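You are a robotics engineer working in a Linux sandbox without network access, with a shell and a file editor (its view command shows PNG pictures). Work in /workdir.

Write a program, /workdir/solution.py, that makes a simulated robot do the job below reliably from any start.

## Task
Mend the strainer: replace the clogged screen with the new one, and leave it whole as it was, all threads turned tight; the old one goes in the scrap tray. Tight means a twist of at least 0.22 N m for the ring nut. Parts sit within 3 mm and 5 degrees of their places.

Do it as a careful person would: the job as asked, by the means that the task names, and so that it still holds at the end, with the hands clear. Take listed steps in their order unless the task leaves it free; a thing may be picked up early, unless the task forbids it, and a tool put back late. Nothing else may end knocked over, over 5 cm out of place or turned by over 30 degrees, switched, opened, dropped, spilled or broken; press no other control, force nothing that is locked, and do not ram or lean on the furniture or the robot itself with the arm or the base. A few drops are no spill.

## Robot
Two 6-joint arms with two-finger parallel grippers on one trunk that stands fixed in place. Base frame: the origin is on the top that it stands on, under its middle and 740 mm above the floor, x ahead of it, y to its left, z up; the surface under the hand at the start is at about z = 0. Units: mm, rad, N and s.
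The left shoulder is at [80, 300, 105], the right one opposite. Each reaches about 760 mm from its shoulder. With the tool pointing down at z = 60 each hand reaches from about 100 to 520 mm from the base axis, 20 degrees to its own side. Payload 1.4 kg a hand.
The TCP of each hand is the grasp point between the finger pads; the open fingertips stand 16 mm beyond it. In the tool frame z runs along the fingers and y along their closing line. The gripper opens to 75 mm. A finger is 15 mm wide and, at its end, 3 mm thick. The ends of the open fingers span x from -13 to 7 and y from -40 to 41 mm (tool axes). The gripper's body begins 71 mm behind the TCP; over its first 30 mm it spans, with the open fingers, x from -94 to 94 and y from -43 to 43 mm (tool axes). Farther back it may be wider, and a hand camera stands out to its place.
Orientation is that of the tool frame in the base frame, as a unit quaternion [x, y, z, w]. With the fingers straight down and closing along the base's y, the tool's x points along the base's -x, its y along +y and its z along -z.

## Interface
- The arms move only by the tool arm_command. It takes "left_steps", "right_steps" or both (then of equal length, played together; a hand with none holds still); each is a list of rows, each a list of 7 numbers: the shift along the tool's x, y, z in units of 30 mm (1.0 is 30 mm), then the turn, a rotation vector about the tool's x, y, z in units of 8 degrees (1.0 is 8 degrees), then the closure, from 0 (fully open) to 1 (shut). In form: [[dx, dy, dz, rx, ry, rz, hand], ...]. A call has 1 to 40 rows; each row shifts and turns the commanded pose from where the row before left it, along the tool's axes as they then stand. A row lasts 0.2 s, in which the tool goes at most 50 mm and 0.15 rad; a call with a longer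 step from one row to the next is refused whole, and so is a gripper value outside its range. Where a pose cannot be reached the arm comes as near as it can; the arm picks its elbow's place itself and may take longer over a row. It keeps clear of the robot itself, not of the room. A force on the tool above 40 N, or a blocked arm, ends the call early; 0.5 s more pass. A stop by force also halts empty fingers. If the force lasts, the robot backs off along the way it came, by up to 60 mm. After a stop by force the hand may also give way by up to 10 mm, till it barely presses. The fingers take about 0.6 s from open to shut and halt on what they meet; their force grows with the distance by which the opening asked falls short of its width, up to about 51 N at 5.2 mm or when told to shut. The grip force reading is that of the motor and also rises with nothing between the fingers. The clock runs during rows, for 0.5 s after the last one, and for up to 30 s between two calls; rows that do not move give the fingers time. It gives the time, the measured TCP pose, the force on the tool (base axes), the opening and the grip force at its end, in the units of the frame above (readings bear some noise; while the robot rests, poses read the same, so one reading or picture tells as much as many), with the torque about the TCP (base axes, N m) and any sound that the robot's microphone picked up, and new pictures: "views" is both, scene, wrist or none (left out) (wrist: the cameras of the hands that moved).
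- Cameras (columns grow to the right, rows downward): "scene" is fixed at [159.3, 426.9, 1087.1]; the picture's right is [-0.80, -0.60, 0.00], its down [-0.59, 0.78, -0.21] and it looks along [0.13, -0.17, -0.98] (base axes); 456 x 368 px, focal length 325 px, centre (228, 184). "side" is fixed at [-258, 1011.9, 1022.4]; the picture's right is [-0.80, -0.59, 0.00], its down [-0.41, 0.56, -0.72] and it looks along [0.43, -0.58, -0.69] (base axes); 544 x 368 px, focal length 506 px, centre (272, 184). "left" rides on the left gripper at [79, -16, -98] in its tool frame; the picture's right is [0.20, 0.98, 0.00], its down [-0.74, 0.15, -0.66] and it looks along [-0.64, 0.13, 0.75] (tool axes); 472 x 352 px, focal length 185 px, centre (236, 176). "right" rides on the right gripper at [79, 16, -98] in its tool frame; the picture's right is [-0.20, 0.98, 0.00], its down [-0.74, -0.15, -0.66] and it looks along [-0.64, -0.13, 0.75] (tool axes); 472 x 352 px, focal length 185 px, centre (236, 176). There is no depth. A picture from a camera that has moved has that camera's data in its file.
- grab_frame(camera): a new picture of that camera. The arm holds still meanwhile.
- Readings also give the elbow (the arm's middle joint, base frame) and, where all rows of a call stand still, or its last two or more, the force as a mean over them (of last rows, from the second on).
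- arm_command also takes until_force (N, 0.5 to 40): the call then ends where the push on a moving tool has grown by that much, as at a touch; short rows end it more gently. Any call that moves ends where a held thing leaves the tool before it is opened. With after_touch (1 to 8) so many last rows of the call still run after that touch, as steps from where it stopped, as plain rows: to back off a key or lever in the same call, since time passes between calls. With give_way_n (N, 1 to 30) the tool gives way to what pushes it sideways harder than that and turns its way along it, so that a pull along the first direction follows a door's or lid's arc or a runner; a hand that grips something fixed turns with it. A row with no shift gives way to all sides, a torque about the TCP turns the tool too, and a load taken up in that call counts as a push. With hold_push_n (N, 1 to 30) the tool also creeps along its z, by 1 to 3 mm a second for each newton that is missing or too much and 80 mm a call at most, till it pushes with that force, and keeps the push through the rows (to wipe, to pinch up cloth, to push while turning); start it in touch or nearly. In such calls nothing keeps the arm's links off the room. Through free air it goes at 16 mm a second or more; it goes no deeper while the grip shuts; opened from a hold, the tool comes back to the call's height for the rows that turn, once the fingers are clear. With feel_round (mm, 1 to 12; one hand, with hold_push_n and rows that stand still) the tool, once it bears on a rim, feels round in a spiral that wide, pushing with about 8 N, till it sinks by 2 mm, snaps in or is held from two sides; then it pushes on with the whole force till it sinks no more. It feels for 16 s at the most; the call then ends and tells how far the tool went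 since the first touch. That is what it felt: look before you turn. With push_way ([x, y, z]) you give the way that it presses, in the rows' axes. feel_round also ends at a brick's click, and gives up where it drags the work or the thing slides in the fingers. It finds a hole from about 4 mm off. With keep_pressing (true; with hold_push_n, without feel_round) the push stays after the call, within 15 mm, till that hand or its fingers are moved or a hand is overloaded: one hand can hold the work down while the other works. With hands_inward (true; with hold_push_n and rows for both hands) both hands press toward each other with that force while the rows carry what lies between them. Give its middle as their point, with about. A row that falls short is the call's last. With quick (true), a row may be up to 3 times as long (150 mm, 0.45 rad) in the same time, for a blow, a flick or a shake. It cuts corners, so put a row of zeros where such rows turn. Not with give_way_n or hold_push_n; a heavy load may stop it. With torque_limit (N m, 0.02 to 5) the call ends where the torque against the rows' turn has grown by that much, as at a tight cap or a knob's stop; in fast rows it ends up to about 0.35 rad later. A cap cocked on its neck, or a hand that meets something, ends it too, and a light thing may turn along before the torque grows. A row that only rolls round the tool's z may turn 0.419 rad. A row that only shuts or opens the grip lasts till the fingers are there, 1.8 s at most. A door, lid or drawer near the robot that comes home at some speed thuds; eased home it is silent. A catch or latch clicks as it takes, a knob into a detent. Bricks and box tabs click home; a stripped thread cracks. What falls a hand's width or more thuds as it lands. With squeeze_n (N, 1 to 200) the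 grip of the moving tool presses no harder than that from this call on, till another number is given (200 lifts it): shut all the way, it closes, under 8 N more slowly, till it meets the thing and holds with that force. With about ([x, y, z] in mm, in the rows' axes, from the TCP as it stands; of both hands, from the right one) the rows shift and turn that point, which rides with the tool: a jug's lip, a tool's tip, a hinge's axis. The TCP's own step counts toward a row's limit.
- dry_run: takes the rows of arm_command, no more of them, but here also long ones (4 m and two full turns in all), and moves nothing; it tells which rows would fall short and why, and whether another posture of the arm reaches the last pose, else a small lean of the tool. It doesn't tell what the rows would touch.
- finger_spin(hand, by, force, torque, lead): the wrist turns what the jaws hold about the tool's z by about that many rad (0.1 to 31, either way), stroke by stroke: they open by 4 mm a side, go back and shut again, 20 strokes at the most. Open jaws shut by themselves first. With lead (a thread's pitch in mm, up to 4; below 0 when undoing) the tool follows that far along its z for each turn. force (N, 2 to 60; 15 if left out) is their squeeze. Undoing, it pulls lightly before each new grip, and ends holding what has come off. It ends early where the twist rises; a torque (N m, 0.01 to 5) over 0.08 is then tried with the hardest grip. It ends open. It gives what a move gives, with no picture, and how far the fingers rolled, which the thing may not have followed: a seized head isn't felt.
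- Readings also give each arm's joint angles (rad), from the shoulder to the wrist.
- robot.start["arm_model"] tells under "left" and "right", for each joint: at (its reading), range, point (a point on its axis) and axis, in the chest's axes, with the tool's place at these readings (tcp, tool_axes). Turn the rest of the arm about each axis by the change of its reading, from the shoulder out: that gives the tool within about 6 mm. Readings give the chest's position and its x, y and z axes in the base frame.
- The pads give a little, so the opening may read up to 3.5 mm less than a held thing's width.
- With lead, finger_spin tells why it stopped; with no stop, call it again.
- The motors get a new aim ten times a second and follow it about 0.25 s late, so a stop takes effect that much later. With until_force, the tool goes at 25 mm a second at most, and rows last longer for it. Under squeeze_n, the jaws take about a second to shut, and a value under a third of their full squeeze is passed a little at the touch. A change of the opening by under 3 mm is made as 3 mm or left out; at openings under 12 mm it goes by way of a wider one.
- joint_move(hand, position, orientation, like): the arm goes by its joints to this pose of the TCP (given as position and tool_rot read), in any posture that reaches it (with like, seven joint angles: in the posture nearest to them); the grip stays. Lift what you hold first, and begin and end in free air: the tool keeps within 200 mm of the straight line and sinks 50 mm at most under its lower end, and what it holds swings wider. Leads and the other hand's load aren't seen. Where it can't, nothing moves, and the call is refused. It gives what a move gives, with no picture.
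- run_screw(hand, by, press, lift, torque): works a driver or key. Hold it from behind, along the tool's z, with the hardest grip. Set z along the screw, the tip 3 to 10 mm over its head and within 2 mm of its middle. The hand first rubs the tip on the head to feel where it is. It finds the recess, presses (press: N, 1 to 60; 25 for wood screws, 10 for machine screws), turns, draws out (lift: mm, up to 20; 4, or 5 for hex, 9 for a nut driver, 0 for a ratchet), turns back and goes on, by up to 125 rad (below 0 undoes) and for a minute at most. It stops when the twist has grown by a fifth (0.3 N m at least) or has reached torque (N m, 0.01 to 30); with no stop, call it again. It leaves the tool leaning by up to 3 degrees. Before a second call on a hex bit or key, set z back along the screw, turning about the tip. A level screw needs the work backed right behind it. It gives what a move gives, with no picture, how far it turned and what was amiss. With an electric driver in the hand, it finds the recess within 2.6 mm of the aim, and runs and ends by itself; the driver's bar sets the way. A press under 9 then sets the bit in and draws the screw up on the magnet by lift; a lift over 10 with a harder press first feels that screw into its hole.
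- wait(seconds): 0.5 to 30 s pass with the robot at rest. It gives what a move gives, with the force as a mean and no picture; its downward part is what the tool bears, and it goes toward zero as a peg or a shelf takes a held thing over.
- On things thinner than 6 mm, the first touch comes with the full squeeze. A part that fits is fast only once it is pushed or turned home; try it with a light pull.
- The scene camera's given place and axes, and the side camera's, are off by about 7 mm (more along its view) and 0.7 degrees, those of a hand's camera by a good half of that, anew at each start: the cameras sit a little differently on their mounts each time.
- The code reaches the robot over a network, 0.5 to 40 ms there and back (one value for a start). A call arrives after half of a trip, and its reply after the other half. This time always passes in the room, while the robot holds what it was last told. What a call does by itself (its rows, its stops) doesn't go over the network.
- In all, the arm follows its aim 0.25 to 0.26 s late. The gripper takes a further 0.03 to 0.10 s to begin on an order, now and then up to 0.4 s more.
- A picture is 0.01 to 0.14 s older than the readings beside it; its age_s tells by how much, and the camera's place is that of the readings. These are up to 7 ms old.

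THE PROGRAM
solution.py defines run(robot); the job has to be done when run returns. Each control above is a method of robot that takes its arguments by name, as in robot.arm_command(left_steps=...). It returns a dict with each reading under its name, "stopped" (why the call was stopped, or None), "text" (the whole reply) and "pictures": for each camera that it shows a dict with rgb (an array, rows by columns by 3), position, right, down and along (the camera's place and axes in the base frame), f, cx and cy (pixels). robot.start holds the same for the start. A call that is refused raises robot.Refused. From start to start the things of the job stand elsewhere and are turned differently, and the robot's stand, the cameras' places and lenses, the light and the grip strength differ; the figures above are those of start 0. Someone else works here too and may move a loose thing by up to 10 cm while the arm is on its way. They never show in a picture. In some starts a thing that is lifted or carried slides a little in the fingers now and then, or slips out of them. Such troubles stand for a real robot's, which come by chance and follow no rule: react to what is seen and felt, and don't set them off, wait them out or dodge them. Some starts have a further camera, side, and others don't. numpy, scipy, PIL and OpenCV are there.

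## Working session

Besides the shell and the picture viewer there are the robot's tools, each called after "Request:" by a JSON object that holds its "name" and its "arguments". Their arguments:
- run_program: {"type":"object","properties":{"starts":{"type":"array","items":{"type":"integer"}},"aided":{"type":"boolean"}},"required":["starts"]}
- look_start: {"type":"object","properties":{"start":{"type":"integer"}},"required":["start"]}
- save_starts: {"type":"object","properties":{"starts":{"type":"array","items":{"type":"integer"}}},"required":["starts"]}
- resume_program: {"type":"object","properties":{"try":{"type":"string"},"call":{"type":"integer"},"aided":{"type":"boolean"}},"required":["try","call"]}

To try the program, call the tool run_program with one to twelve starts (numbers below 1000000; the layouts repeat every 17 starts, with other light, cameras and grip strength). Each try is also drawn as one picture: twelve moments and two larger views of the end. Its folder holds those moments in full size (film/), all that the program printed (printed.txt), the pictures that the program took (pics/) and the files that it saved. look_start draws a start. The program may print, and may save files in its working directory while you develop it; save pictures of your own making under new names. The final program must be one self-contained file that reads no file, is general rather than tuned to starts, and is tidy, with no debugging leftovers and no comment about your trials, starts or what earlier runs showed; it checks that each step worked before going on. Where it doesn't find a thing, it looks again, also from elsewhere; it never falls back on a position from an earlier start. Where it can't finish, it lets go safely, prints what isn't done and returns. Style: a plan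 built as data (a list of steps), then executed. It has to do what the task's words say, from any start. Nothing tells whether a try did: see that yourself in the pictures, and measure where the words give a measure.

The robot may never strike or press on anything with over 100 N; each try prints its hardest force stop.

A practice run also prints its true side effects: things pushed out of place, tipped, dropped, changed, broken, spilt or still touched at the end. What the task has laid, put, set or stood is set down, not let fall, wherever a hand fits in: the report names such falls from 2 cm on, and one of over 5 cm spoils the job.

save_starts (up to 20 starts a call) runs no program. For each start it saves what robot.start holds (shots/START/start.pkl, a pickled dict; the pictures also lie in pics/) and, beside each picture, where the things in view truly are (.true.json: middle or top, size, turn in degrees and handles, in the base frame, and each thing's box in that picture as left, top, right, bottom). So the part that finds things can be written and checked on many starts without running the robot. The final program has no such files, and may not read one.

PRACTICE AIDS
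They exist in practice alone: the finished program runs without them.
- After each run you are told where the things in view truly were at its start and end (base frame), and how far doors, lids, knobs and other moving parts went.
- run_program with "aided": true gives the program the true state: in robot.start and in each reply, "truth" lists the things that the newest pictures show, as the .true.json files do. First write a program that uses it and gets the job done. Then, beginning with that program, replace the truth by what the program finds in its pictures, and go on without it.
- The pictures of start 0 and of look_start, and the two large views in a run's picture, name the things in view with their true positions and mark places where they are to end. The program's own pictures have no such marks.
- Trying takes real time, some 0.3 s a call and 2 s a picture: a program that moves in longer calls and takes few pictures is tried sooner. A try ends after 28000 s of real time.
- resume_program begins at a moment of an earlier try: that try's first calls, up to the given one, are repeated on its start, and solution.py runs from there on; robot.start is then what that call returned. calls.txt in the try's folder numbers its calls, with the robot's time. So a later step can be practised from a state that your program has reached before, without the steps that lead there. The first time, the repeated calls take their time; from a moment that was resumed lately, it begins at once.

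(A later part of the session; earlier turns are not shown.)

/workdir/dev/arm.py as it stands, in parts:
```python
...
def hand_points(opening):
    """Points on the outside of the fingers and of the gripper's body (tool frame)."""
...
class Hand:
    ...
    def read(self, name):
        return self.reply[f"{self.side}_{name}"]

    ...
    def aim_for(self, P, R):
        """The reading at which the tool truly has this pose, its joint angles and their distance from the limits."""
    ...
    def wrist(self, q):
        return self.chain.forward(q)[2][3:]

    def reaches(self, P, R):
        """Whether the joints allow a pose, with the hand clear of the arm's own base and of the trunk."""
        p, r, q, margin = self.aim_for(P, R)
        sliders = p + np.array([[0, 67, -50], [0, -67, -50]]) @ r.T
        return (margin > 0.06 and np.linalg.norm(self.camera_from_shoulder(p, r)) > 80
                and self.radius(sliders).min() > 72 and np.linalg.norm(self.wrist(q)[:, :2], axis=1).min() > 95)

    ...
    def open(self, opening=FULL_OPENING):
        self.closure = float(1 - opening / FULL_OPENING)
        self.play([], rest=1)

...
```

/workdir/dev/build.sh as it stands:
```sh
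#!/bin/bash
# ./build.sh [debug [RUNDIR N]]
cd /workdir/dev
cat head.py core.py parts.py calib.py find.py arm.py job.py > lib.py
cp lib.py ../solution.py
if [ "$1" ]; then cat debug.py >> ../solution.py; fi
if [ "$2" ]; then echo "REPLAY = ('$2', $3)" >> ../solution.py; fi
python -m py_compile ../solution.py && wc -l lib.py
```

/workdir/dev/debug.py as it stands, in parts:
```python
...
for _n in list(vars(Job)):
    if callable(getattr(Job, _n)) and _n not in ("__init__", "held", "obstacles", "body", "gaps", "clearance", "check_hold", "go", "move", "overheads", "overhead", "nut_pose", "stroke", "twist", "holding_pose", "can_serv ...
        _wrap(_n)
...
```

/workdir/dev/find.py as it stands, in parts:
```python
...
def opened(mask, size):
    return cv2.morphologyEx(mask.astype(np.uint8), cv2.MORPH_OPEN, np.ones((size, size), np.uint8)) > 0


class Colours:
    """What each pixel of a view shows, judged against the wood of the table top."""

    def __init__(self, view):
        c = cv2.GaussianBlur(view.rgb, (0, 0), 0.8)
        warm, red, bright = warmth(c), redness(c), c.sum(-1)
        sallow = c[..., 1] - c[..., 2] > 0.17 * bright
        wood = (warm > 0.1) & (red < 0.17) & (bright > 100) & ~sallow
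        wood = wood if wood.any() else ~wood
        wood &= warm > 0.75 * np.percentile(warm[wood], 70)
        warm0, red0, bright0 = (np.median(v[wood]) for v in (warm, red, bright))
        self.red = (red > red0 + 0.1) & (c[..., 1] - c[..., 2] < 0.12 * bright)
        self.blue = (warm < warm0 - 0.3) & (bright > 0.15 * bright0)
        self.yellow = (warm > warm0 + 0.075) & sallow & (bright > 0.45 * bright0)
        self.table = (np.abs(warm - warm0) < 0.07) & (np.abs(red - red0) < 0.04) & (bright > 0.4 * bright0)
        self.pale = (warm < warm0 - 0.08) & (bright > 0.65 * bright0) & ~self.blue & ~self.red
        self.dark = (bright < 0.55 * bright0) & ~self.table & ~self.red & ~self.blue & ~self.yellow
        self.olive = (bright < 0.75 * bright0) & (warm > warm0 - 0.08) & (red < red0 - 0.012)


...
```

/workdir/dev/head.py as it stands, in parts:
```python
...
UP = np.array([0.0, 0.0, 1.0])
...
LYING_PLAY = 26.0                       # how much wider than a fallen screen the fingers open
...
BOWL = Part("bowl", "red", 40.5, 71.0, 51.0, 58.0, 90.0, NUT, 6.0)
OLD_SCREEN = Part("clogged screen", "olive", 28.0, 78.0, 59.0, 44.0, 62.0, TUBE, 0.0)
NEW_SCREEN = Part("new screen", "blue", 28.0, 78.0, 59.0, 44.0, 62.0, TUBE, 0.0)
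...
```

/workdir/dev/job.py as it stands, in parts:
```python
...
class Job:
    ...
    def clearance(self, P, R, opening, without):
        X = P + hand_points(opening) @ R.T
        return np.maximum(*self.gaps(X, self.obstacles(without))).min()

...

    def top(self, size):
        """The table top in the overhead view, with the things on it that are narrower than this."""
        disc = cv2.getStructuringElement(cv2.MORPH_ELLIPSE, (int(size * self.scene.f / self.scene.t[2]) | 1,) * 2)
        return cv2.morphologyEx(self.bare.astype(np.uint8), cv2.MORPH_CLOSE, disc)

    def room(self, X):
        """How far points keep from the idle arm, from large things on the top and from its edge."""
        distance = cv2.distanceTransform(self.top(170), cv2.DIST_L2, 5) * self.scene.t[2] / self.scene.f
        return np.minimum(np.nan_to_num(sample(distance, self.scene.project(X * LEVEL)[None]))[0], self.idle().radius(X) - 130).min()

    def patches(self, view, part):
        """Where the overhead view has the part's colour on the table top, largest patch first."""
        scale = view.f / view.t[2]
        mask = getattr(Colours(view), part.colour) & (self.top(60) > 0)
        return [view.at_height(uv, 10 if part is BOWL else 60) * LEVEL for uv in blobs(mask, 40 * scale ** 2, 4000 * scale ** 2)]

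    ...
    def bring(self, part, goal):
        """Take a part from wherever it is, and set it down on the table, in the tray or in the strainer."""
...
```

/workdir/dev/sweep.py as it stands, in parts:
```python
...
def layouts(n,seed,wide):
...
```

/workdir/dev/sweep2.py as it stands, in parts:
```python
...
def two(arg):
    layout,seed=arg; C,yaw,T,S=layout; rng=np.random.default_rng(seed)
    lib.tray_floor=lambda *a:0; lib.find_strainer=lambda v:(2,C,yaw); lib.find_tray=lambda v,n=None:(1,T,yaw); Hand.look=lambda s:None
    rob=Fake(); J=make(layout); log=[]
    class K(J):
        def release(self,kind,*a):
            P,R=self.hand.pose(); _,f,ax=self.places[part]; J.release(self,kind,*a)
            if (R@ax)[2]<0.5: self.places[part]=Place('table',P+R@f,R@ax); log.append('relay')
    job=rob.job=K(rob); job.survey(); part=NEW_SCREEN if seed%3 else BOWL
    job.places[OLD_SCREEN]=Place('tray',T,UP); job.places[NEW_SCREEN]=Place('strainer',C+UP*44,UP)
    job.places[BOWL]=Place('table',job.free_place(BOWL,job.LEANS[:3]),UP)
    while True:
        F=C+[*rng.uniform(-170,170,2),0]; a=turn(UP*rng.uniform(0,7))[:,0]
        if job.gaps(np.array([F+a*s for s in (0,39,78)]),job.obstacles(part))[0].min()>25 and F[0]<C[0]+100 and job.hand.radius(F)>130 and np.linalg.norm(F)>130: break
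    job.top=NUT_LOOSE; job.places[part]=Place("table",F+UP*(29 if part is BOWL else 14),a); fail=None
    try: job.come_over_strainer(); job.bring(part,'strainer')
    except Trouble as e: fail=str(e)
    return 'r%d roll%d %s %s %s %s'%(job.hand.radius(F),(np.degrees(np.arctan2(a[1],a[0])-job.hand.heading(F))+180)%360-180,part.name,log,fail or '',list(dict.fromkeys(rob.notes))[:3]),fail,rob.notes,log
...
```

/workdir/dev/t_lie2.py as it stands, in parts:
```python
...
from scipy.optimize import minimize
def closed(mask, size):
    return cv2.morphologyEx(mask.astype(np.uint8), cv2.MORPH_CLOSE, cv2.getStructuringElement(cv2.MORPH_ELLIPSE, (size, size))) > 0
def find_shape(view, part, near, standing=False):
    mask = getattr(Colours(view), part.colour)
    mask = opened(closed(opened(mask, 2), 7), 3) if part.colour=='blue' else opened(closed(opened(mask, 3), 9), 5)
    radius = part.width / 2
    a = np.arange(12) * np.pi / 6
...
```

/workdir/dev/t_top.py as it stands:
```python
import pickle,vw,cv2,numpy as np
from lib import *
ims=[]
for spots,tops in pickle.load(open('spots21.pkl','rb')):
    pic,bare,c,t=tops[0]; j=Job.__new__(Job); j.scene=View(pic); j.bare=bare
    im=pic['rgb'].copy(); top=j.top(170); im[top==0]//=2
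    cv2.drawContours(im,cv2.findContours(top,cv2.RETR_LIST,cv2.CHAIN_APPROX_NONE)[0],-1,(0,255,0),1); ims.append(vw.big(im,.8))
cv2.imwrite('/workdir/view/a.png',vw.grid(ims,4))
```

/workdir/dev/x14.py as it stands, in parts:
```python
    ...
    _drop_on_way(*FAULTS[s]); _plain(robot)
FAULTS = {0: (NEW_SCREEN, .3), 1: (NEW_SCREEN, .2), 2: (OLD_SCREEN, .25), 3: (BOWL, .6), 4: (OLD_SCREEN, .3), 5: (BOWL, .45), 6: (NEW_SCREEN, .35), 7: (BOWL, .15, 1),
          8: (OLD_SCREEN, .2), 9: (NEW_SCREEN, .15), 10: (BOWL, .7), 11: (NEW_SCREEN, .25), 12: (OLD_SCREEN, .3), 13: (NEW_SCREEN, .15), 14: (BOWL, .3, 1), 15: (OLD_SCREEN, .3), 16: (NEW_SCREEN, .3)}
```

View /workdir/view/a.png

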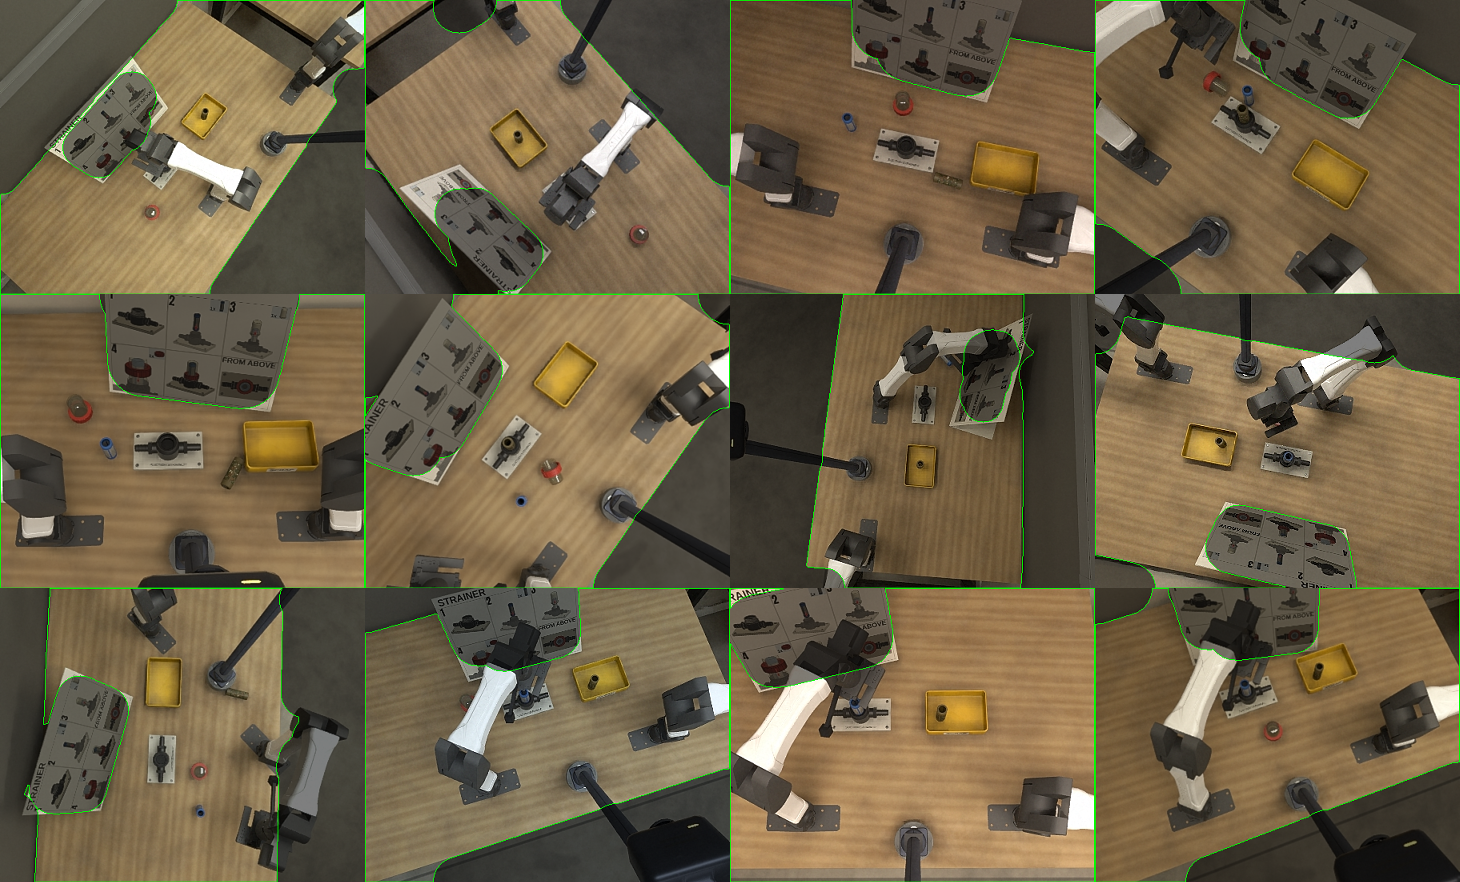

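```bash
cd /workdir/dev; python - <<'EOF'
s=open('job.py').read()
a=s.index("    def top(self, size):"); b=s.index("    def room(self, X):")
s=s[:a]+s[b:]
s=s.replace('''        distance = cv2.distanceTransform(self.top(170), cv2.DIST_L2, 5) * self.scene.t[2] / self.scene.f
''','''        scale = self.scene.f / self.scene.t[2]
        distance = cv2.distanceTransform(closed(opened(self.bare, 7), 160 * scale).astype(np.uint8), cv2.DIST_L2, 5) / scale
''').replace("(self.top(60) > 0)","closed(self.bare, 60 * scale)")
open('job.py','w').write(s)
s=open('find.py').read()
s=s.replace('''class Colours:''','''def closed(mask, size):
    disc = cv2.getStructuringElement(cv2.MORPH_ELLIPSE, (int(size) | 1,) * 2)
    return cv2.morphologyEx(mask.astype(np.uint8), cv2.MORPH_CLOSE, disc) > 0


class Colours:''')
open('find.py','w').write(s)
s=open('t_top.py').read()
s=s.replace("top=j.top(170)","top=closed(opened(bare,7),160*j.scene.f/j.scene.t[2]).astype(np.uint8)").replace("im,.8","im,.6")
open('t_top.py','w').write(s)
s=open('sweep2.py').read()
s=s.replace("part=NEW_SCREEN if seed%3 else BOWL","part=NEW_SCREEN if seed%3 else OLD_SCREEN").replace("job.bring(part,'strainer')","job.bring(part,'strainer' if part is NEW_SCREEN else 'tray')")
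open('sweep2.py','w').write(s)
EOF
./build.sh; python t_top.py; python sweep2.py 60
```

```text
1444 lib.py
r470 roll60 clogged screen [] the clogged screen lies where it can't be gripped []
r165 roll-46 new screen [] the new screen lies where it can't be gripped []
r200 roll23 new screen [] the new screen lies where it can't be gripped []
r195 roll-174 new screen [] the arm fell short ['new screen>strainer:slider r136 z80']
r360 roll136 new screen [] the new screen lies where it can't be gripped []
r356 roll-13 clogged screen [] the clogged screen lies where it can't be gripped []
r367 roll75 new screen [] the arm fell short ['new screen>strainer:limit r367 z92']
r258 roll100 clogged screen [] the clogged screen lies where it can't be gripped []
r184 roll-170 clogged screen [] the clogged screen lies where it can't be gripped []
r395 roll-87 clogged screen [] the clogged screen lies where it can't be gripped []
r302 roll29 new screen [] the new screen lies where it can't be gripped []
r355 roll51 new screen [] the new screen lies where it can't be gripped []
r136 roll-115 clogged screen [] the clogged screen lies where it can't be gripped []
r327 roll68 clogged screen [] the clogged screen lies where it can't be gripped []
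r287 roll-30 new screen [] the new screen lies where it can't be gripped []
r425 roll45 new screen [] the new screen lies where it can't be gripped []
r280 roll-22 new screen [] the new screen lies where it can't be gripped []
r160 roll-153 clogged screen [] the clogged screen lies where it can't be gripped []
r314 roll17 new screen [] the new screen lies where it can't be gripped []
r285 roll16 new screen [] the new screen lies where it can't be gripped []
r300 roll-2 clogged screen [] the clogged screen lies where it can't be gripped []
r324 roll6 new screen [] the new screen lies where it can't be gripped []
r374 roll11 clogged screen [] the clogged screen lies where it can't be gripped []
r316 roll-3 clogged screen [] the clogged screen lies where it can't be gripped []
r295 roll16 clogged screen [] the clogged screen lies where it can't be gripped []
r146 roll144 new screen [] the new screen lies where it can't be gripped []
r397 roll115 new screen [] the arm fell short ['new screen>strainer:limit r334 z100']
r237 roll-85 new screen [] the new screen lies where it can't be gripped []
r346 roll-153 clogged screen [] the clogged screen lies where it can't be gripped []
r424 roll63 new screen [] the new screen lies where it can't be gripped []
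r357 roll-12 clogged screen [] the clogged screen lies where it can't be gripped []
failed 31 relaid 10 of 60
```

View /workdir/view/a.png

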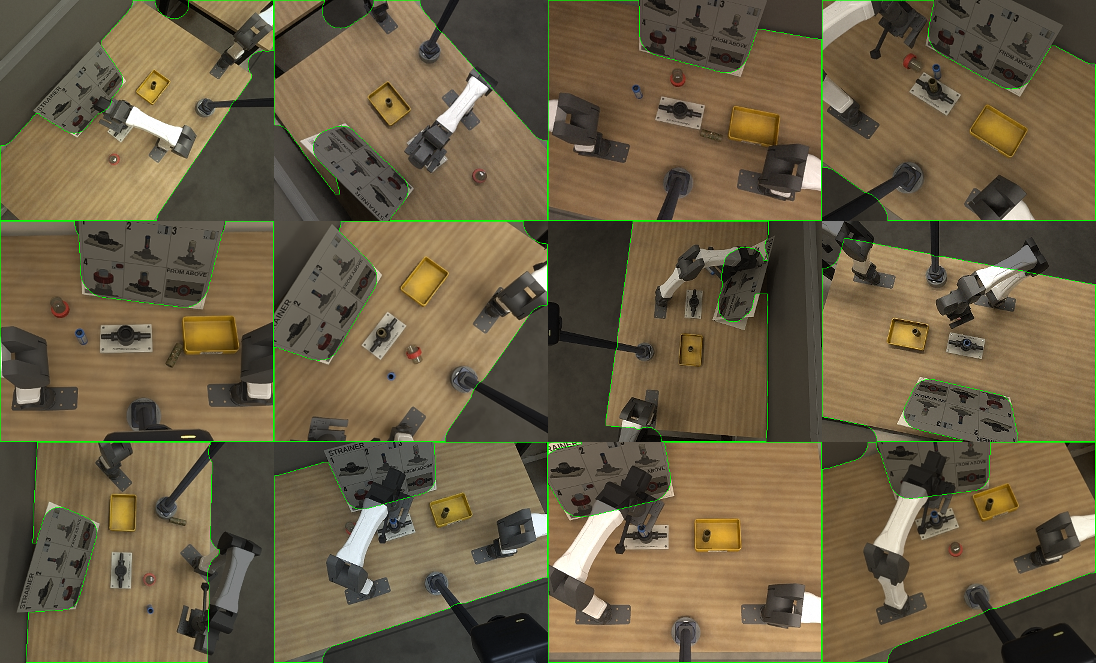

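```bash
cd /workdir/dev; cat > t_ly.py <<'EOF'
from sweep2 import *
orig=Job.has_room; rec=[]
def hr(self,P,R,part,spare=0):
    hand=self.hand; op=part.width+LYING_PLAY
    rec.append(((P-self.centre)[:2].round(),'%s c%d m%d w%d'%(''.join(str(int(hand.reaches(P+UP*z,R))) for z in (0,50)),self.clearance(P,R,op,part),self.room(P+hand_points(op)@R.T),self.room(hand.wrist(hand.aim_for(P,R)[2])))))
    return orig(self,P,R,part,spare)
Job.has_room=hr
L=layouts(60,3,0)
def f(k):
    rec.clear(); r=two((L[k],k))
    if r[1] and 'gripped' in r[1]: return r[0][:22]+str(rec[0][0])+' | '.join(x[1] for x in rec[-8:] if x[1][:2]=='11')
for t in Pool(2).map(f,range(60)):
    if t: print(t)
EOF
python t_ly.py
```

```text
r470 roll60 clogged sc[ 84. -67.]11 c13 m9 w65
r165 roll-46 new scree[-208.   52.]11 c48 m18 w127 | 11 c80 m0 w64
r200 roll23 new screen[ -32. -101.]11 c-5 m101 w141 | 11 c-5 m122 w186 | 11 c-5 m145 w171
r360 roll136 new scree[ 81. 133.]11 c-5 m79 w221 | 11 c18 m0 w11 | 11 c-11 m9 w60 | 11 c-17 m38 w110
r356 roll-13 clogged s[133.  78.]11 c13 m0 w8 | 11 c28 m0 w0
r258 roll100 clogged s[ 36. 133.]11 c-7 m53 w112 | 11 c-1 m31 w100 | 11 c-12 m34 w68 | 11 c-7 m43 w144
r184 roll-170 clogged [-169.  132.]
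r395 roll-87 clogged s[105.  -2.]11 c15 m7 w29 | 11 c32 m5 w25 | 11 c19 m1 w15 | 11 c21 m8 w39
r302 roll29 new screen[112. -50.]11 c26 m0 w0 | 11 c-4 m0 w37 | 11 c-23 m7 w89
r355 roll51 new screen[103.  94.]11 c25 m0 w3 | 11 c-2 m0 w35 | 11 c-8 m12 w68
r136 roll-115 clogged [-83. -62.]
r327 roll68 clogged sc[ 93. -34.]11 c8 m0 w44 | 11 c14 m0 w8 | 11 c18 m0 w69
r287 roll-30 new scree[147. -89.]11 c44 m0 w0 | 11 c19 m0 w0 | 11 c13 m0 w39
r425 roll45 new screen[ 146. -121.]11 c24 m0 w7 | 11 c17 m0 w60
r280 roll-22 new scree[ 33. 105.]11 c-5 m37 w66 | 11 c-4 m58 w108 | 11 c-4 m84 w154
r160 roll-153 clogged [-159.  -47.]
r314 roll17 new screen[122.  82.]11 c25 m0 w0 | 11 c6 m0 w17 | 11 c-11 m0 w66
r285 roll16 new screen[103. 163.]11 c43 m0 w0 | 11 c15 m0 w36 | 11 c13 m19 w89
r300 roll-2 clogged sc[ 137. -142.]11 c22 m0 w5 | 11 c41 m0 w0
r324 roll6 new screen [134.  84.]11 c31 m0 w0 | 11 c13 m0 w5 | 11 c-4 m0 w58
r374 roll11 clogged sc[131. -31.]11 c-4 m0 w12 | 11 c26 m0 w0
r316 roll-3 clogged sc[94. 28.]11 c5 m0 w47 | 11 c16 m0 w0
r295 roll16 clogged sc[104.  43.]11 c4 m0 w41 | 11 c22 m0 w0
r146 roll144 new scree[-64.  39.]11 c-11 m111 w76
r237 roll-85 new scree[108.  77.]11 c37 m0 w1 | 11 c1 m18 w67 | 11 c21 m0 w13 | 11 c19 m12 w41 | 11 c4 m4 w24 | 11 c31 m9 w29 | 11 c-2 m11 w35
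r346 roll-153 clogged [ -13. -142.]11 c-5 m113 w158 | 11 c-2 m88 w104
r424 roll63 new screen[ 126. -132.]11 c-15 m31 w160 | 11 c12 m0 w83 | 11 c19 m0 w16 | 11 c-15 m0 w61
r357 roll-12 clogged s[ 99. -26.]11 c-4 m0 w42 | 11 c-6 m0 w0
```

```bash
cd /workdir/dev; python - <<'EOF'
s=open('x14.py').read()
a=s.index("FAULTS = {")
s=s[:a]+'''FAULTS = {0: (NEW_SCREEN, .3), 1: (OLD_SCREEN, .3), 2: (OLD_SCREEN, .25), 3: (BOWL, .6), 4: (OLD_SCREEN, .3), 5: (NEW_SCREEN, .45), 6: (NEW_SCREEN, .35), 7: (OLD_SCREEN, .3),
          8: (NEW_SCREEN, .4), 9: (NEW_SCREEN, .4), 10: (OLD_SCREEN, .3), 11: (NEW_SCREEN, .5), 12: (OLD_SCREEN, .3), 13: (NEW_SCREEN, .35), 14: (BOWL, .3, 1), 15: (OLD_SCREEN, .3), 16: (NEW_SCREEN, .3)}
'''
open('x14.py','w').write(s)
s=open('debug.py').read()
s=s.replace('"lost", "over_strainer")','"lost", "over_strainer", "idle", "room", "has_room", "free_places")')
open('debug.py','w').write(s)
EOF
./build.sh debug; cat x14.py >> ../solution.py
```

```text
1444 lib.py
```

Request:
{"name": "run_program", "arguments": {"starts": [0,1,2,3,4,5,6,7,8,9,10,11], "aided": true}}

```text
start 0: the program ran to its end; ended at 494 s after 306 calls; force stops 0; side effects: none; picture: runs/022_start0/film.png
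truly, at the start (base frame, mm): screen middle [351.0, 609.0, 39.0], turned 78.0 degrees; strainer bowl middle [300.0, 350.0, 93.0], turned -90.0 degrees; ring nut middle [300.0, 350.0, 62.0], turned -90.0 degrees; clogged screen middle [300.0, 350.0, 83.0], turned -90.0 degrees; scrap tray top [300.0, 80.0, 4.0], turned -90.0 degrees; leaflet middle [524.0, 349.0, 133.0], turned -89.0 degrees; scrap tray middle [300.0, 80.0, 20.0], turned -90.0 degrees
truly, at the end (base frame, mm): screen middle [300.0, 350.0, 83.0], turned -124.0 degrees; strainer bowl middle [300.0, 350.0, 93.0], turned -94.0 degrees; ring nut middle [300.0, 350.0, 62.0], turned -82.0 degrees; clogged screen middle [301.0, 80.0, 43.0], turned -145.0 degrees; scrap tray top [300.0, 80.0, 4.0], turned -90.0 degrees
fit the new screen: the new screen slipped out of the fingers
fit the new screen: the new screen isn't between the fingers
fit the new screen: the arm fell short
set down what is held: the arm fell short
The strainer is mended.

start 1: the program ran to its end; ended at 216 s after 115 calls; force stops 0; side effects: filter screen old was dropped, not set down; picture: runs/022_start1/film.png
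truly, at the start (base frame, mm): screen middle [258.0, 465.0, 39.0], turned -41.0 degrees; strainer bowl middle [300.0, 350.0, 93.0], turned -90.0 degrees; ring nut middle [300.0, 350.0, 62.0], turned -90.0 degrees; clogged screen middle [300.0, 350.0, 83.0], turned -90.0 degrees; scrap tray top [300.0, 80.0, 4.0], turned -90.0 degrees; leaflet middle [572.0, 245.0, 133.0], turned -81.0 degrees; scrap tray middle [300.0, 80.0, 20.0], turned -90.0 degrees
truly, at the end (base frame, mm): screen middle [258.0, 465.0, 39.0], turned -41.0 degrees; strainer bowl middle [191.0, 573.0, 35.0], turned -36.0 degrees; ring nut middle [192.0, 573.0, 10.0], turned 7.0 degrees; clogged screen middle [399.0, 219.0, 14.0], turned -127.0 degrees; scrap tray top [300.0, 80.0, 4.0], turned -90.0 degrees
put the clogged screen in the scrap tray: the clogged screen slipped out of the fingers
put the clogged screen in the scrap tray: the clogged screen lies where it can't be gripped
put the clogged screen in the scrap tray: the clogged screen lies where it can't be gripped
put the clogged screen in the scrap tray: the clogged screen lies where it can't be gripped
put the clogged screen in the scrap tray: the clogged screen lies where it can't be gripped
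Not done: put the clogged screen in the scrap tray; fit the new screen; put the bowl and its nut back; turn the ring nut tight; take the hand away

start 2: the program ran to its end; ended at 228 s after 115 calls; force stops 0; side effects: filter screen old was dropped, not set down; picture: runs/022_start2/film.png
truly, at the start (base frame, mm): screen middle [285.0, 219.0, 39.0], turned -17.0 degrees; strainer bowl middle [250.0, 50.0, 93.0], turned -90.0 degrees; ring nut middle [250.0, 50.0, 62.0], turned -90.0 degrees; clogged screen middle [250.0, 50.0, 83.0], turned -90.0 degrees; scrap tray top [250.0, -220.0, 4.0], turned -90.0 degrees; scrap tray middle [250.0, -220.0, 20.0], turned -90.0 degrees; leaflet middle [554.0, 55.0, 133.0], turned -94.0 degrees
truly, at the end (base frame, mm): screen middle [285.0, 219.0, 39.0], turned -17.0 degrees; strainer bowl middle [381.0, 89.0, 35.0], turned -71.0 degrees; ring nut middle [381.0, 89.0, 10.0], turned -32.0 degrees; clogged screen middle [397.0, -136.0, 14.0], turned 118.0 degrees; scrap tray top [250.0, -220.0, 4.0], turned -90.0 degrees; scrap tray middle [250.0, -220.0, 20.0], turned -90.0 degrees
put the clogged screen in the scrap tray: the clogged screen slipped out of the fingers
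put the clogged screen in the scrap tray: the clogged screen lies where it can't be gripped
put the clogged screen in the scrap tray: the clogged screen lies where it can't be gripped
put the clogged screen in the scrap tray: the clogged screen lies where it can't be gripped
put the clogged screen in the scrap tray: the clogged screen lies where it can't be gripped
Not done: put the clogged screen in the scrap tray; fit the new screen; put the bowl and its nut back; turn the ring nut tight; take the hand away

start 3: the program ran to its end; ended at 246 s after 110 calls; force stops 0; side effects: none; picture: runs/022_start3/film.png
truly, at the start (base frame, mm): screen middle [365.0, 133.0, 39.0], turned 100.0 degrees; strainer bowl middle [300.0, 100.0, 93.0], turned -90.0 degrees; ring nut middle [300.0, 100.0, 62.0], turned -90.0 degrees; clogged screen middle [300.0, 100.0, 83.0], turned -90.0 degrees; scrap tray top [300.0, -170.0, 4.0], turned -90.0 degrees; scrap tray middle [300.0, -170.0, 20.0], turned -90.0 degrees; leaflet middle [551.0, 41.0, 133.0], turned -88.0 degrees
truly, at the end (base frame, mm): screen middle [365.0, 133.0, 39.0], turned 100.0 degrees; strainer bowl middle [59.0, 47.0, 35.0], turned -103.0 degrees; ring nut middle [60.0, 47.0, 10.0], turned -66.0 degrees; clogged screen middle [300.0, 100.0, 83.0], turned -90.0 degrees; scrap tray top [300.0, -170.0, 4.0], turned -90.0 degrees
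set the bowl and its nut aside: the bowl slipped out of the fingers
set the bowl and its nut aside: the bowl isn't found where it can be taken
set the bowl and its nut aside: the bowl isn't found where it can be taken
set the bowl and its nut aside: the bowl isn't found where it can be taken
set the bowl and its nut aside: the bowl isn't found where it can be taken
Not done: set the bowl and its nut aside; put the clogged screen in the scrap tray; fit the new screen; put the bowl and its nut back; turn the ring nut tight; take the hand away

start 4: the program ran to its end; ended at 229 s after 113 calls; force stops 0; side effects: filter screen old was dropped, not set down; picture: runs/022_start4/film.png
truly, at the start (base frame, mm): screen middle [246.0, 191.0, 39.0], turned -163.0 degrees; strainer bowl middle [250.0, 50.0, 93.0], turned -90.0 degrees; ring nut middle [250.0, 50.0, 62.0], turned -90.0 degrees; clogged screen middle [250.0, 50.0, 83.0], turned -90.0 degrees; scrap tray top [250.0, -220.0, 4.0], turned -90.0 degrees; scrap tray middle [250.0, -220.0, 20.0], turned -90.0 degrees; leaflet middle [479.0, -21.0, 133.0], turned -99.0 degrees
truly, at the end (base frame, mm): screen middle [246.0, 191.0, 39.0], turned -163.0 degrees; strainer bowl middle [359.0, 274.0, 35.0], turned -42.0 degrees; ring nut middle [359.0, 274.0, 10.0], turned 2.0 degrees; clogged screen middle [250.0, -67.0, 14.0], turned 92.0 degrees; scrap tray top [250.0, -220.0, 4.0], turned -90.0 degrees; scrap tray middle [250.0, -220.0, 20.0], turned -90.0 degrees
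put the clogged screen in the scrap tray: the clogged screen slipped out of the fingers
put the clogged screen in the scrap tray: the clogged screen lies where it can't be gripped
put the clogged screen in the scrap tray: the clogged screen lies where it can't be gripped
put the clogged screen in the scrap tray: the clogged screen lies where it can't be gripped
put the clogged screen in the scrap tray: the clogged screen lies where it can't be gripped
Not done: put the clogged screen in the scrap tray; fit the new screen; put the bowl and its nut back; turn the ring nut tight; take the hand away

start 5: the program ran to its end; ended at 527 s after 321 calls; force stops 0; side effects: none; picture: runs/022_start5/film.png
truly, at the start (base frame, mm): screen middle [228.0, 156.0, 39.0], turned 127.0 degrees; strainer bowl middle [350.0, 50.0, 93.0], turned -90.0 degrees; ring nut middle [350.0, 50.0, 62.0], turned -90.0 degrees; clogged screen middle [350.0, 50.0, 83.0], turned -90.0 degrees; scrap tray top [350.0, -220.0, 4.0], turned -90.0 degrees; scrap tray middle [350.0, -220.0, 20.0], turned -90.0 degrees; leaflet middle [578.0, 77.0, 133.0], turned -82.0 degrees
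truly, at the end (base frame, mm): screen middle [350.0, 50.0, 83.0], turned 6.0 degrees; strainer bowl middle [350.0, 50.0, 93.0], turned -88.0 degrees; ring nut middle [350.0, 50.0, 62.0], turned -86.0 degrees; clogged screen middle [344.0, -182.0, 43.0], turned -109.0 degrees; scrap tray top [350.0, -220.0, 4.0], turned -90.0 degrees
fit the new screen: the new screen slipped out of the fingers
The strainer is mended.

start 6: the program ran to its end; ended at 433 s after 262 calls; force stops 0; side effects: none; picture: runs/022_start6/film.png
truly, at the start (base frame, mm): screen middle [302.0, 438.0, 39.0], turned 49.0 degrees; strainer bowl middle [250.0, 300.0, 93.0], turned -90.0 degrees; ring nut middle [250.0, 300.0, 62.0], turned -90.0 degrees; clogged screen middle [250.0, 300.0, 83.0], turned -90.0 degrees; scrap tray top [250.0, 30.0, 4.0], turned -90.0 degrees; leaflet middle [482.0, 403.0, 133.0], turned -101.0 degrees; scrap tray middle [250.0, 30.0, 20.0], turned -90.0 degrees
truly, at the end (base frame, mm): screen middle [250.0, 300.0, 83.0], turned 17.0 degrees; strainer bowl middle [250.0, 300.0, 93.0], turned -90.0 degrees; ring nut middle [250.0, 300.0, 62.0], turned -79.0 degrees; clogged screen middle [249.0, 33.0, 43.0], turned -134.0 degrees; scrap tray top [250.0, 30.0, 4.0], turned -90.0 degrees
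fit the new screen: the new screen slipped out of the fingers
The strainer is mended.

start 7: the program ran to its end; ended at 463 s after 268 calls; force stops 0; side effects: none; picture: runs/022_start7/film.png
truly, at the start (base frame, mm): screen middle [265.0, 469.0, 39.0], turned -157.0 degrees; strainer bowl middle [300.0, 200.0, 93.0], turned -90.0 degrees; ring nut middle [300.0, 200.0, 62.0], turned -90.0 degrees; clogged screen middle [300.0, 200.0, 83.0], turned -90.0 degrees; scrap tray top [300.0, -70.0, 4.0], turned -90.0 degrees; leaflet middle [582.0, 228.0, 133.0], turned -92.0 degrees; scrap tray middle [300.0, -70.0, 20.0], turned -90.0 degrees
truly, at the end (base frame, mm): screen middle [301.0, 200.0, 83.0], turned 140.0 degrees; strainer bowl middle [300.0, 200.0, 93.0], turned -86.0 degrees; ring nut middle [300.0, 200.0, 62.0], turned -78.0 degrees; clogged screen middle [272.0, -35.0, 18.0], turned -146.0 degrees; scrap tray top [296.0, -69.0, 4.0], turned -90.0 degrees
put the clogged screen in the scrap tray: the clogged screen slipped out of the fingers
The strainer is mended.

start 8: the program ran to its end; ended at 364 s after 211 calls; force stops 0; side effects: none; picture: runs/022_start8/film.png
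truly, at the start (base frame, mm): screen middle [375.0, 291.0, 39.0], turned -64.0 degrees; strainer bowl middle [354.0, 71.0, 93.0], turned -135.0 degrees; ring nut middle [354.0, 71.0, 62.0], turned -135.0 degrees; clogged screen middle [354.0, 71.0, 83.0], turned -135.0 degrees; scrap tray top [163.0, -120.0, 4.0], turned -135.0 degrees; scrap tray middle [163.0, -120.0, 20.0], turned -135.0 degrees; leaflet middle [507.0, -135.0, 133.0], turned -148.0 degrees
truly, at the end (base frame, mm): screen middle [318.0, 241.0, 14.0], turned -103.0 degrees; strainer bowl middle [288.0, 193.0, 35.0], turned -123.0 degrees; ring nut middle [288.0, 193.0, 10.0], turned -82.0 degrees; clogged screen middle [166.0, -99.0, 43.0], turned -177.0 degrees; scrap tray top [163.0, -120.0, 4.0], turned -135.0 degrees; scrap tray middle [163.0, -120.0, 20.0], turned -135.0 degrees
fit the new screen: the new screen slipped out of the fingers
fit the new screen: the new screen isn't found where it can be taken
fit the new screen: the new screen isn't found where it can be taken
fit the new screen: the new screen isn't found where it can be taken
fit the new screen: the new screen isn't found where it can be taken
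Not done: fit the new screen; put the bowl and its nut back; turn the ring nut tight; take the hand away

start 9: the program ran to its end; ended at 475 s after 288 calls; force stops 0; side effects: none; picture: runs/022_start9/film.png
truly, at the start (base frame, mm): screen middle [101.0, 146.0, 39.0], turned -59.0 degrees; strainer bowl middle [300.0, 100.0, 93.0], turned -90.0 degrees; ring nut middle [300.0, 100.0, 62.0], turned -90.0 degrees; clogged screen middle [300.0, 100.0, 83.0], turned -90.0 degrees; scrap tray top [300.0, -170.0, 4.0], turned -90.0 degrees; scrap tray middle [300.0, -170.0, 20.0], turned -90.0 degrees; leaflet middle [526.0, 62.0, 133.0], turned -91.0 degrees
truly, at the end (base frame, mm): screen middle [301.0, 100.0, 83.0], turned 94.0 degrees; strainer bowl middle [300.0, 100.0, 93.0], turned -89.0 degrees; ring nut middle [300.0, 100.0, 62.0], turned -86.0 degrees; clogged screen middle [287.0, -137.0, 43.0], turned -112.0 degrees; scrap tray top [300.0, -170.0, 4.0], turned -90.0 degrees
fit the new screen: the new screen slipped out of the fingers
The strainer is mended.

start 10: the program ran to its end; ended at 467 s after 274 calls; force stops 0; side effects: none; picture: runs/022_start10/film.png
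truly, at the start (base frame, mm): screen middle [225.0, 97.0, 39.0], turned 178.0 degrees; strainer bowl middle [350.0, 150.0, 93.0], turned -90.0 degrees; ring nut middle [350.0, 150.0, 62.0], turned -90.0 degrees; clogged screen middle [350.0, 150.0, 83.0], turned -90.0 degrees; scrap tray top [350.0, -120.0, 4.0], turned -90.0 degrees; leaflet middle [535.0, 266.0, 133.0], turned -78.0 degrees; scrap tray middle [350.0, -120.0, 20.0], turned -90.0 degrees
truly, at the end (base frame, mm): screen middle [350.0, 150.0, 83.0], turned -157.0 degrees; strainer bowl middle [350.0, 150.0, 93.0], turned -91.0 degrees; ring nut middle [350.0, 150.0, 62.0], turned -82.0 degrees; clogged screen middle [332.0, -78.0, 18.0], turned -144.0 degrees; scrap tray top [349.0, -114.0, 4.0], turned -91.0 degrees
put the clogged screen in the scrap tray: the clogged screen slipped out of the fingers
The strainer is mended.

start 11: the program ran to its end; ended at 249 s after 134 calls; force stops 0; side effects: none; picture: runs/022_start11/film.png
truly, at the start (base frame, mm): screen middle [178.0, 168.0, 39.0], turned 115.0 degrees; strainer bowl middle [350.0, 50.0, 93.0], turned -90.0 degrees; ring nut middle [350.0, 50.0, 62.0], turned -90.0 degrees; clogged screen middle [350.0, 50.0, 83.0], turned -90.0 degrees; scrap tray top [350.0, -220.0, 4.0], turned -90.0 degrees; scrap tray middle [350.0, -220.0, 20.0], turned -90.0 degrees; leaflet middle [568.0, -38.0, 133.0], turned -102.0 degrees
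truly, at the end (base frame, mm): screen middle [265.0, 45.0, 14.0], turned -167.0 degrees; strainer bowl middle [211.0, 14.0, 35.0], turned -111.0 degrees; ring nut middle [211.0, 14.0, 10.0], turned -72.0 degrees; clogged screen middle [341.0, -188.0, 43.0], turned -109.0 degrees; scrap tray top [350.0, -220.0, 4.0], turned -90.0 degrees; scrap tray middle [350.0, -220.0, 20.0], turned -90.0 degrees
fit the new screen: the new screen slipped out of the fingers
fit the new screen: the new screen lies where it can't be gripped
fit the new screen: the new screen lies where it can't be gripped
fit the new screen: the new screen lies where it can't be gripped
fit the new screen: the new screen lies where it can't be gripped
Not done: fit the new screen; put the bowl and its nut back; turn the ring nut tight; take the hand away
```

```bash
cd /workdir; f() { awk '/FAULT/{f=1} f' runs/022_start$1/log.txt | grep -v "^ *part \|^ *cam "; }; for s in 7 10; do echo == $s; f $s | grep "look\|> discard\|> release\|> lower\|< lower\|> take_f" | sed -E 's/look (left|scene) .*(clog|ring)/\1 \2/' | awk '/take_f/{f=1} f' | head -12 | cut -c1-150; done; echo == 0; f 0 | grep "Trouble\|out of reach\|< spot\|< lying\|close_on\|> lay\|> set_down\|> travel" | grep -v "^ \{0,3\}!" | cut -c1-280 | sed -n 4,34p
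```

```text
== 7
  > take_fallen clogged screen
    110 left clog[347, 80, 19] y-159 t98 scra[300, -70, 20] y-90 t0
 > discard clogged screen
   118 scene clog[287, -27, 81] y-138 t98 scra[300, -70, 20] y-90 t0
  119 left clog[287, -27, 81] y-138 t98 scra[300, -70, 20] y-90 t0
  > lower [296.3 -47.5   4. ] 0
  < lower 4.33 
  > release tray 55
   135 scene clog[272, -35, 18] y-146 t90
  136 scene clog[272, -35, 18] y-146 t90
    139 left clog[272, -35, 18] y-146 t90
    141 left clog[272, -35, 18] y-146 t90
== 10
  > take_fallen clogged screen
    113 left clog[425, -4, 14] y-59 t90 scra[350, -120, 20] y-90 t0
 > discard clogged screen
   122 scene clog[342, -71, 76] y-144 t89 scra[350, -120, 20] y-90 t0
  123 left clog[342, -71, 76] y-144 t89 scra[350, -120, 20] y-90 t0
  > lower [319.9 -91.1   4. ] 0
  < lower 7.94 
  > release tray 55
   140 scene clog[332, -78, 18] y-144 t90
  141 scene clog[332, -78, 18] y-144 t90
    144 left clog[332, -78, 18] y-144 t90 scra[349, -114, 20] y-91 t0
    146 left clog[332, -78, 18] y-144 t90 scra[349, -114, 20] y-91 t0
== 0
  < spot False 
  > travel [328.5 526.7 150. ] R
  < spot True {new screen:table[288.6 471.2  14.2][31.8 47.7 -0.5]}
   < lying_grip ([321.3 520.3  19. ],R,0) 
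   > travel [321.3 520.3  69. ] R
   < spot False 
   > close_on new screen
    ! Trouble the new screen isn't between the fingers
   > travel [306.7 349.3 165. ] R
   > travel [ 24.4 496.8 200. ] R
  > travel [325.9 559.7 150. ] R
  < spot False 
  > travel [369.6 607.2 150. ] R
  < spot True {new screen:table[311.7 570.8  13.9][45.5 34.9 -0.6]}
   < lying_grip ([358.5 606.7  19. ],R,0.30) 
   > travel [358.5 606.7  69. ] R
   < spot False 
   > close_on new screen
   < close_on None {new screen:hand[ 59.9  -0.  -12.1][-54.5  -0.   17.6]}
   > lay_crosswise new screen 19.00 0.30 -1.00
    > travel [106.7 489.3  33. ] R
   > travel [165.7 474.9 134. ] R
   < spot True {new screen:table[166.7 472.9  13.8][-55.4  14.6   0.9]}
   < lying_grip ([148.4 477.8  19. ],R,-0.60) {new screen:table[ 91.3 492.8  15.1][ 55.4 -14.6  -0.9]}
   > travel [148.4 477.8  69. ] R
   < spot True {new screen:table[166.6 472.2  15.4][-55.3  15.1   0.8]}
   < lying_grip ([148.3 477.2  19. ],R,-0.60) {new screen:table[ 91.4 492.8  16.4][ 55.3 -15.1  -0.8]}
   > travel [148.3 477.2  69. ] R
   > close_on new screen
   < close_on None {new screen:hand[47.1  0.  35.6][-47.7   0.  -31.8]}
   > set_down [ 96.7 519.3   0. ]
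```

```bash
cd /workdir; awk '/> set_down \[ 96.7/{f=1} f' runs/022_start0/log.txt | grep -v "^ *part \|^ *cam " | sed -E 's/look (left|scene) (scre[^s]*) stra.*/look \1 \2/' | cut -c1-330 | head -44
```

```text
   > set_down [ 96.7 519.3   0. ]
    > travel [ 96.2 515.9  98.9] R
     182 t303 n25 P [ 99.4 517.4  98.8] lag [ 3.1  1.3 -0.2] F [-0.5, 0.6, 0.1] Tz -0.03 gap 26.6 
    183 look left scre[98, 524, 79] y-54 t1
    > measure_hold view
    < measure_hold True {new screen:hand[46.2  0.  35.6][-47.2  -0.3 -32.5]}
    184 t303 n2 P [ 99.2 517.7  85. ] lag [2.9 1.4 8.7] F [-0.5, -0.3, 1.3] Tz -0.03 gap 26.6  left hand out of reach, approached as far as the arm can: row 1 (row 1: the arm would meet the robot's body; short by 9.0 mm and 0.0 rad)
    ! Trouble the arm fell short
   ! Trouble the arm fell short
  ! Trouble the arm fell short
 ! Trouble the arm fell short
> empty_hand
 > park new screen
  > free_place new screen (0.97)
  < free_place [ 96.7 519.3   0. ] 
  > set_down [ 96.7 519.3   0. ]
   > travel [ 96.3 516.2  98.2] R
    185 t307 n13 P [ 96.8 516.5  99.5] lag [0.5 0.3 1.3] F [-0.6, 0.7, 1.2] Tz -0.03 gap 26.6 
   186 look left scre[95, 523, 80] y-53 t1
   > measure_hold view
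   < measure_hold True {new screen:hand[46.1  0.1 35.8][-47.1  -0.1 -32.6]}
   187 t308 n2 P [ 96.3 515.8  83.6] lag [ 0.1 -0.3  7.3] F [-0.2, 1.2, 0.7] Tz 0.02 gap 26.6  left hand out of reach, approached as far as the arm can: row 1 (row 1: the arm would meet the robot's body; short by 7.0 mm and 0.0 rad)
   ! Trouble the arm fell short
  ! Trouble the arm fell short
 ! Trouble the arm fell short
> withdraw
 188 t309 n4 P [ 96.7 515.  116.5] lag [ 0.3 -0.8 -3.5] F [-0.1, -0.9, -1.3] Tz -0.01 gap 26.6 
> bring new screen strainer
 > fit new screen
  > roll_at [306.7 349.3  44. ] new screen 0.97
  < roll_at 0 
  > travel [303.6 348.6 143.3] R
   189 t313 n18 P [303.4 350.2 141.7] lag [-0.2  1.6 -1.7] F [0.4, 0.3, 2.9] Tz 0.02 gap 26.6 
  > aim_at_seat 85 0
   > sight
    190 look left scre[299, 351, 118] y-124 t1
   191 look left scre[299, 351, 118] y-124 t1
   > measure_hold view
   < measure_hold True {new screen:hand[48.9 -0.3 39.4][-46.4  -0.1 -33.6]}
   192 t314 n1 P [303.4 349.1 144.1] lag [-0.2  1.4 -4.2] F [-2.2, 2.6, -4.8] Tz -0.03 gap 26.6 
   193 t315 n1 P [303.6 349.1 147.1] lag [ 0.   1.5 -4. ] F [-1.5, -2.2, -4.3] Tz 0.01 gap 26.6 
  < aim_at_seat None {new screen:hand[48.9 -0.3 39.4][-46.4  -0.1 -33.6]}
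  > lower [306.7 349.3  44. ] 0
   194 t316 n2 P [303.9 348.6 145.1] lag [ 0.3  1.  -2. ] F [1.2, 0.1, 1.0] Tz 0.0 gap 26.6 
```

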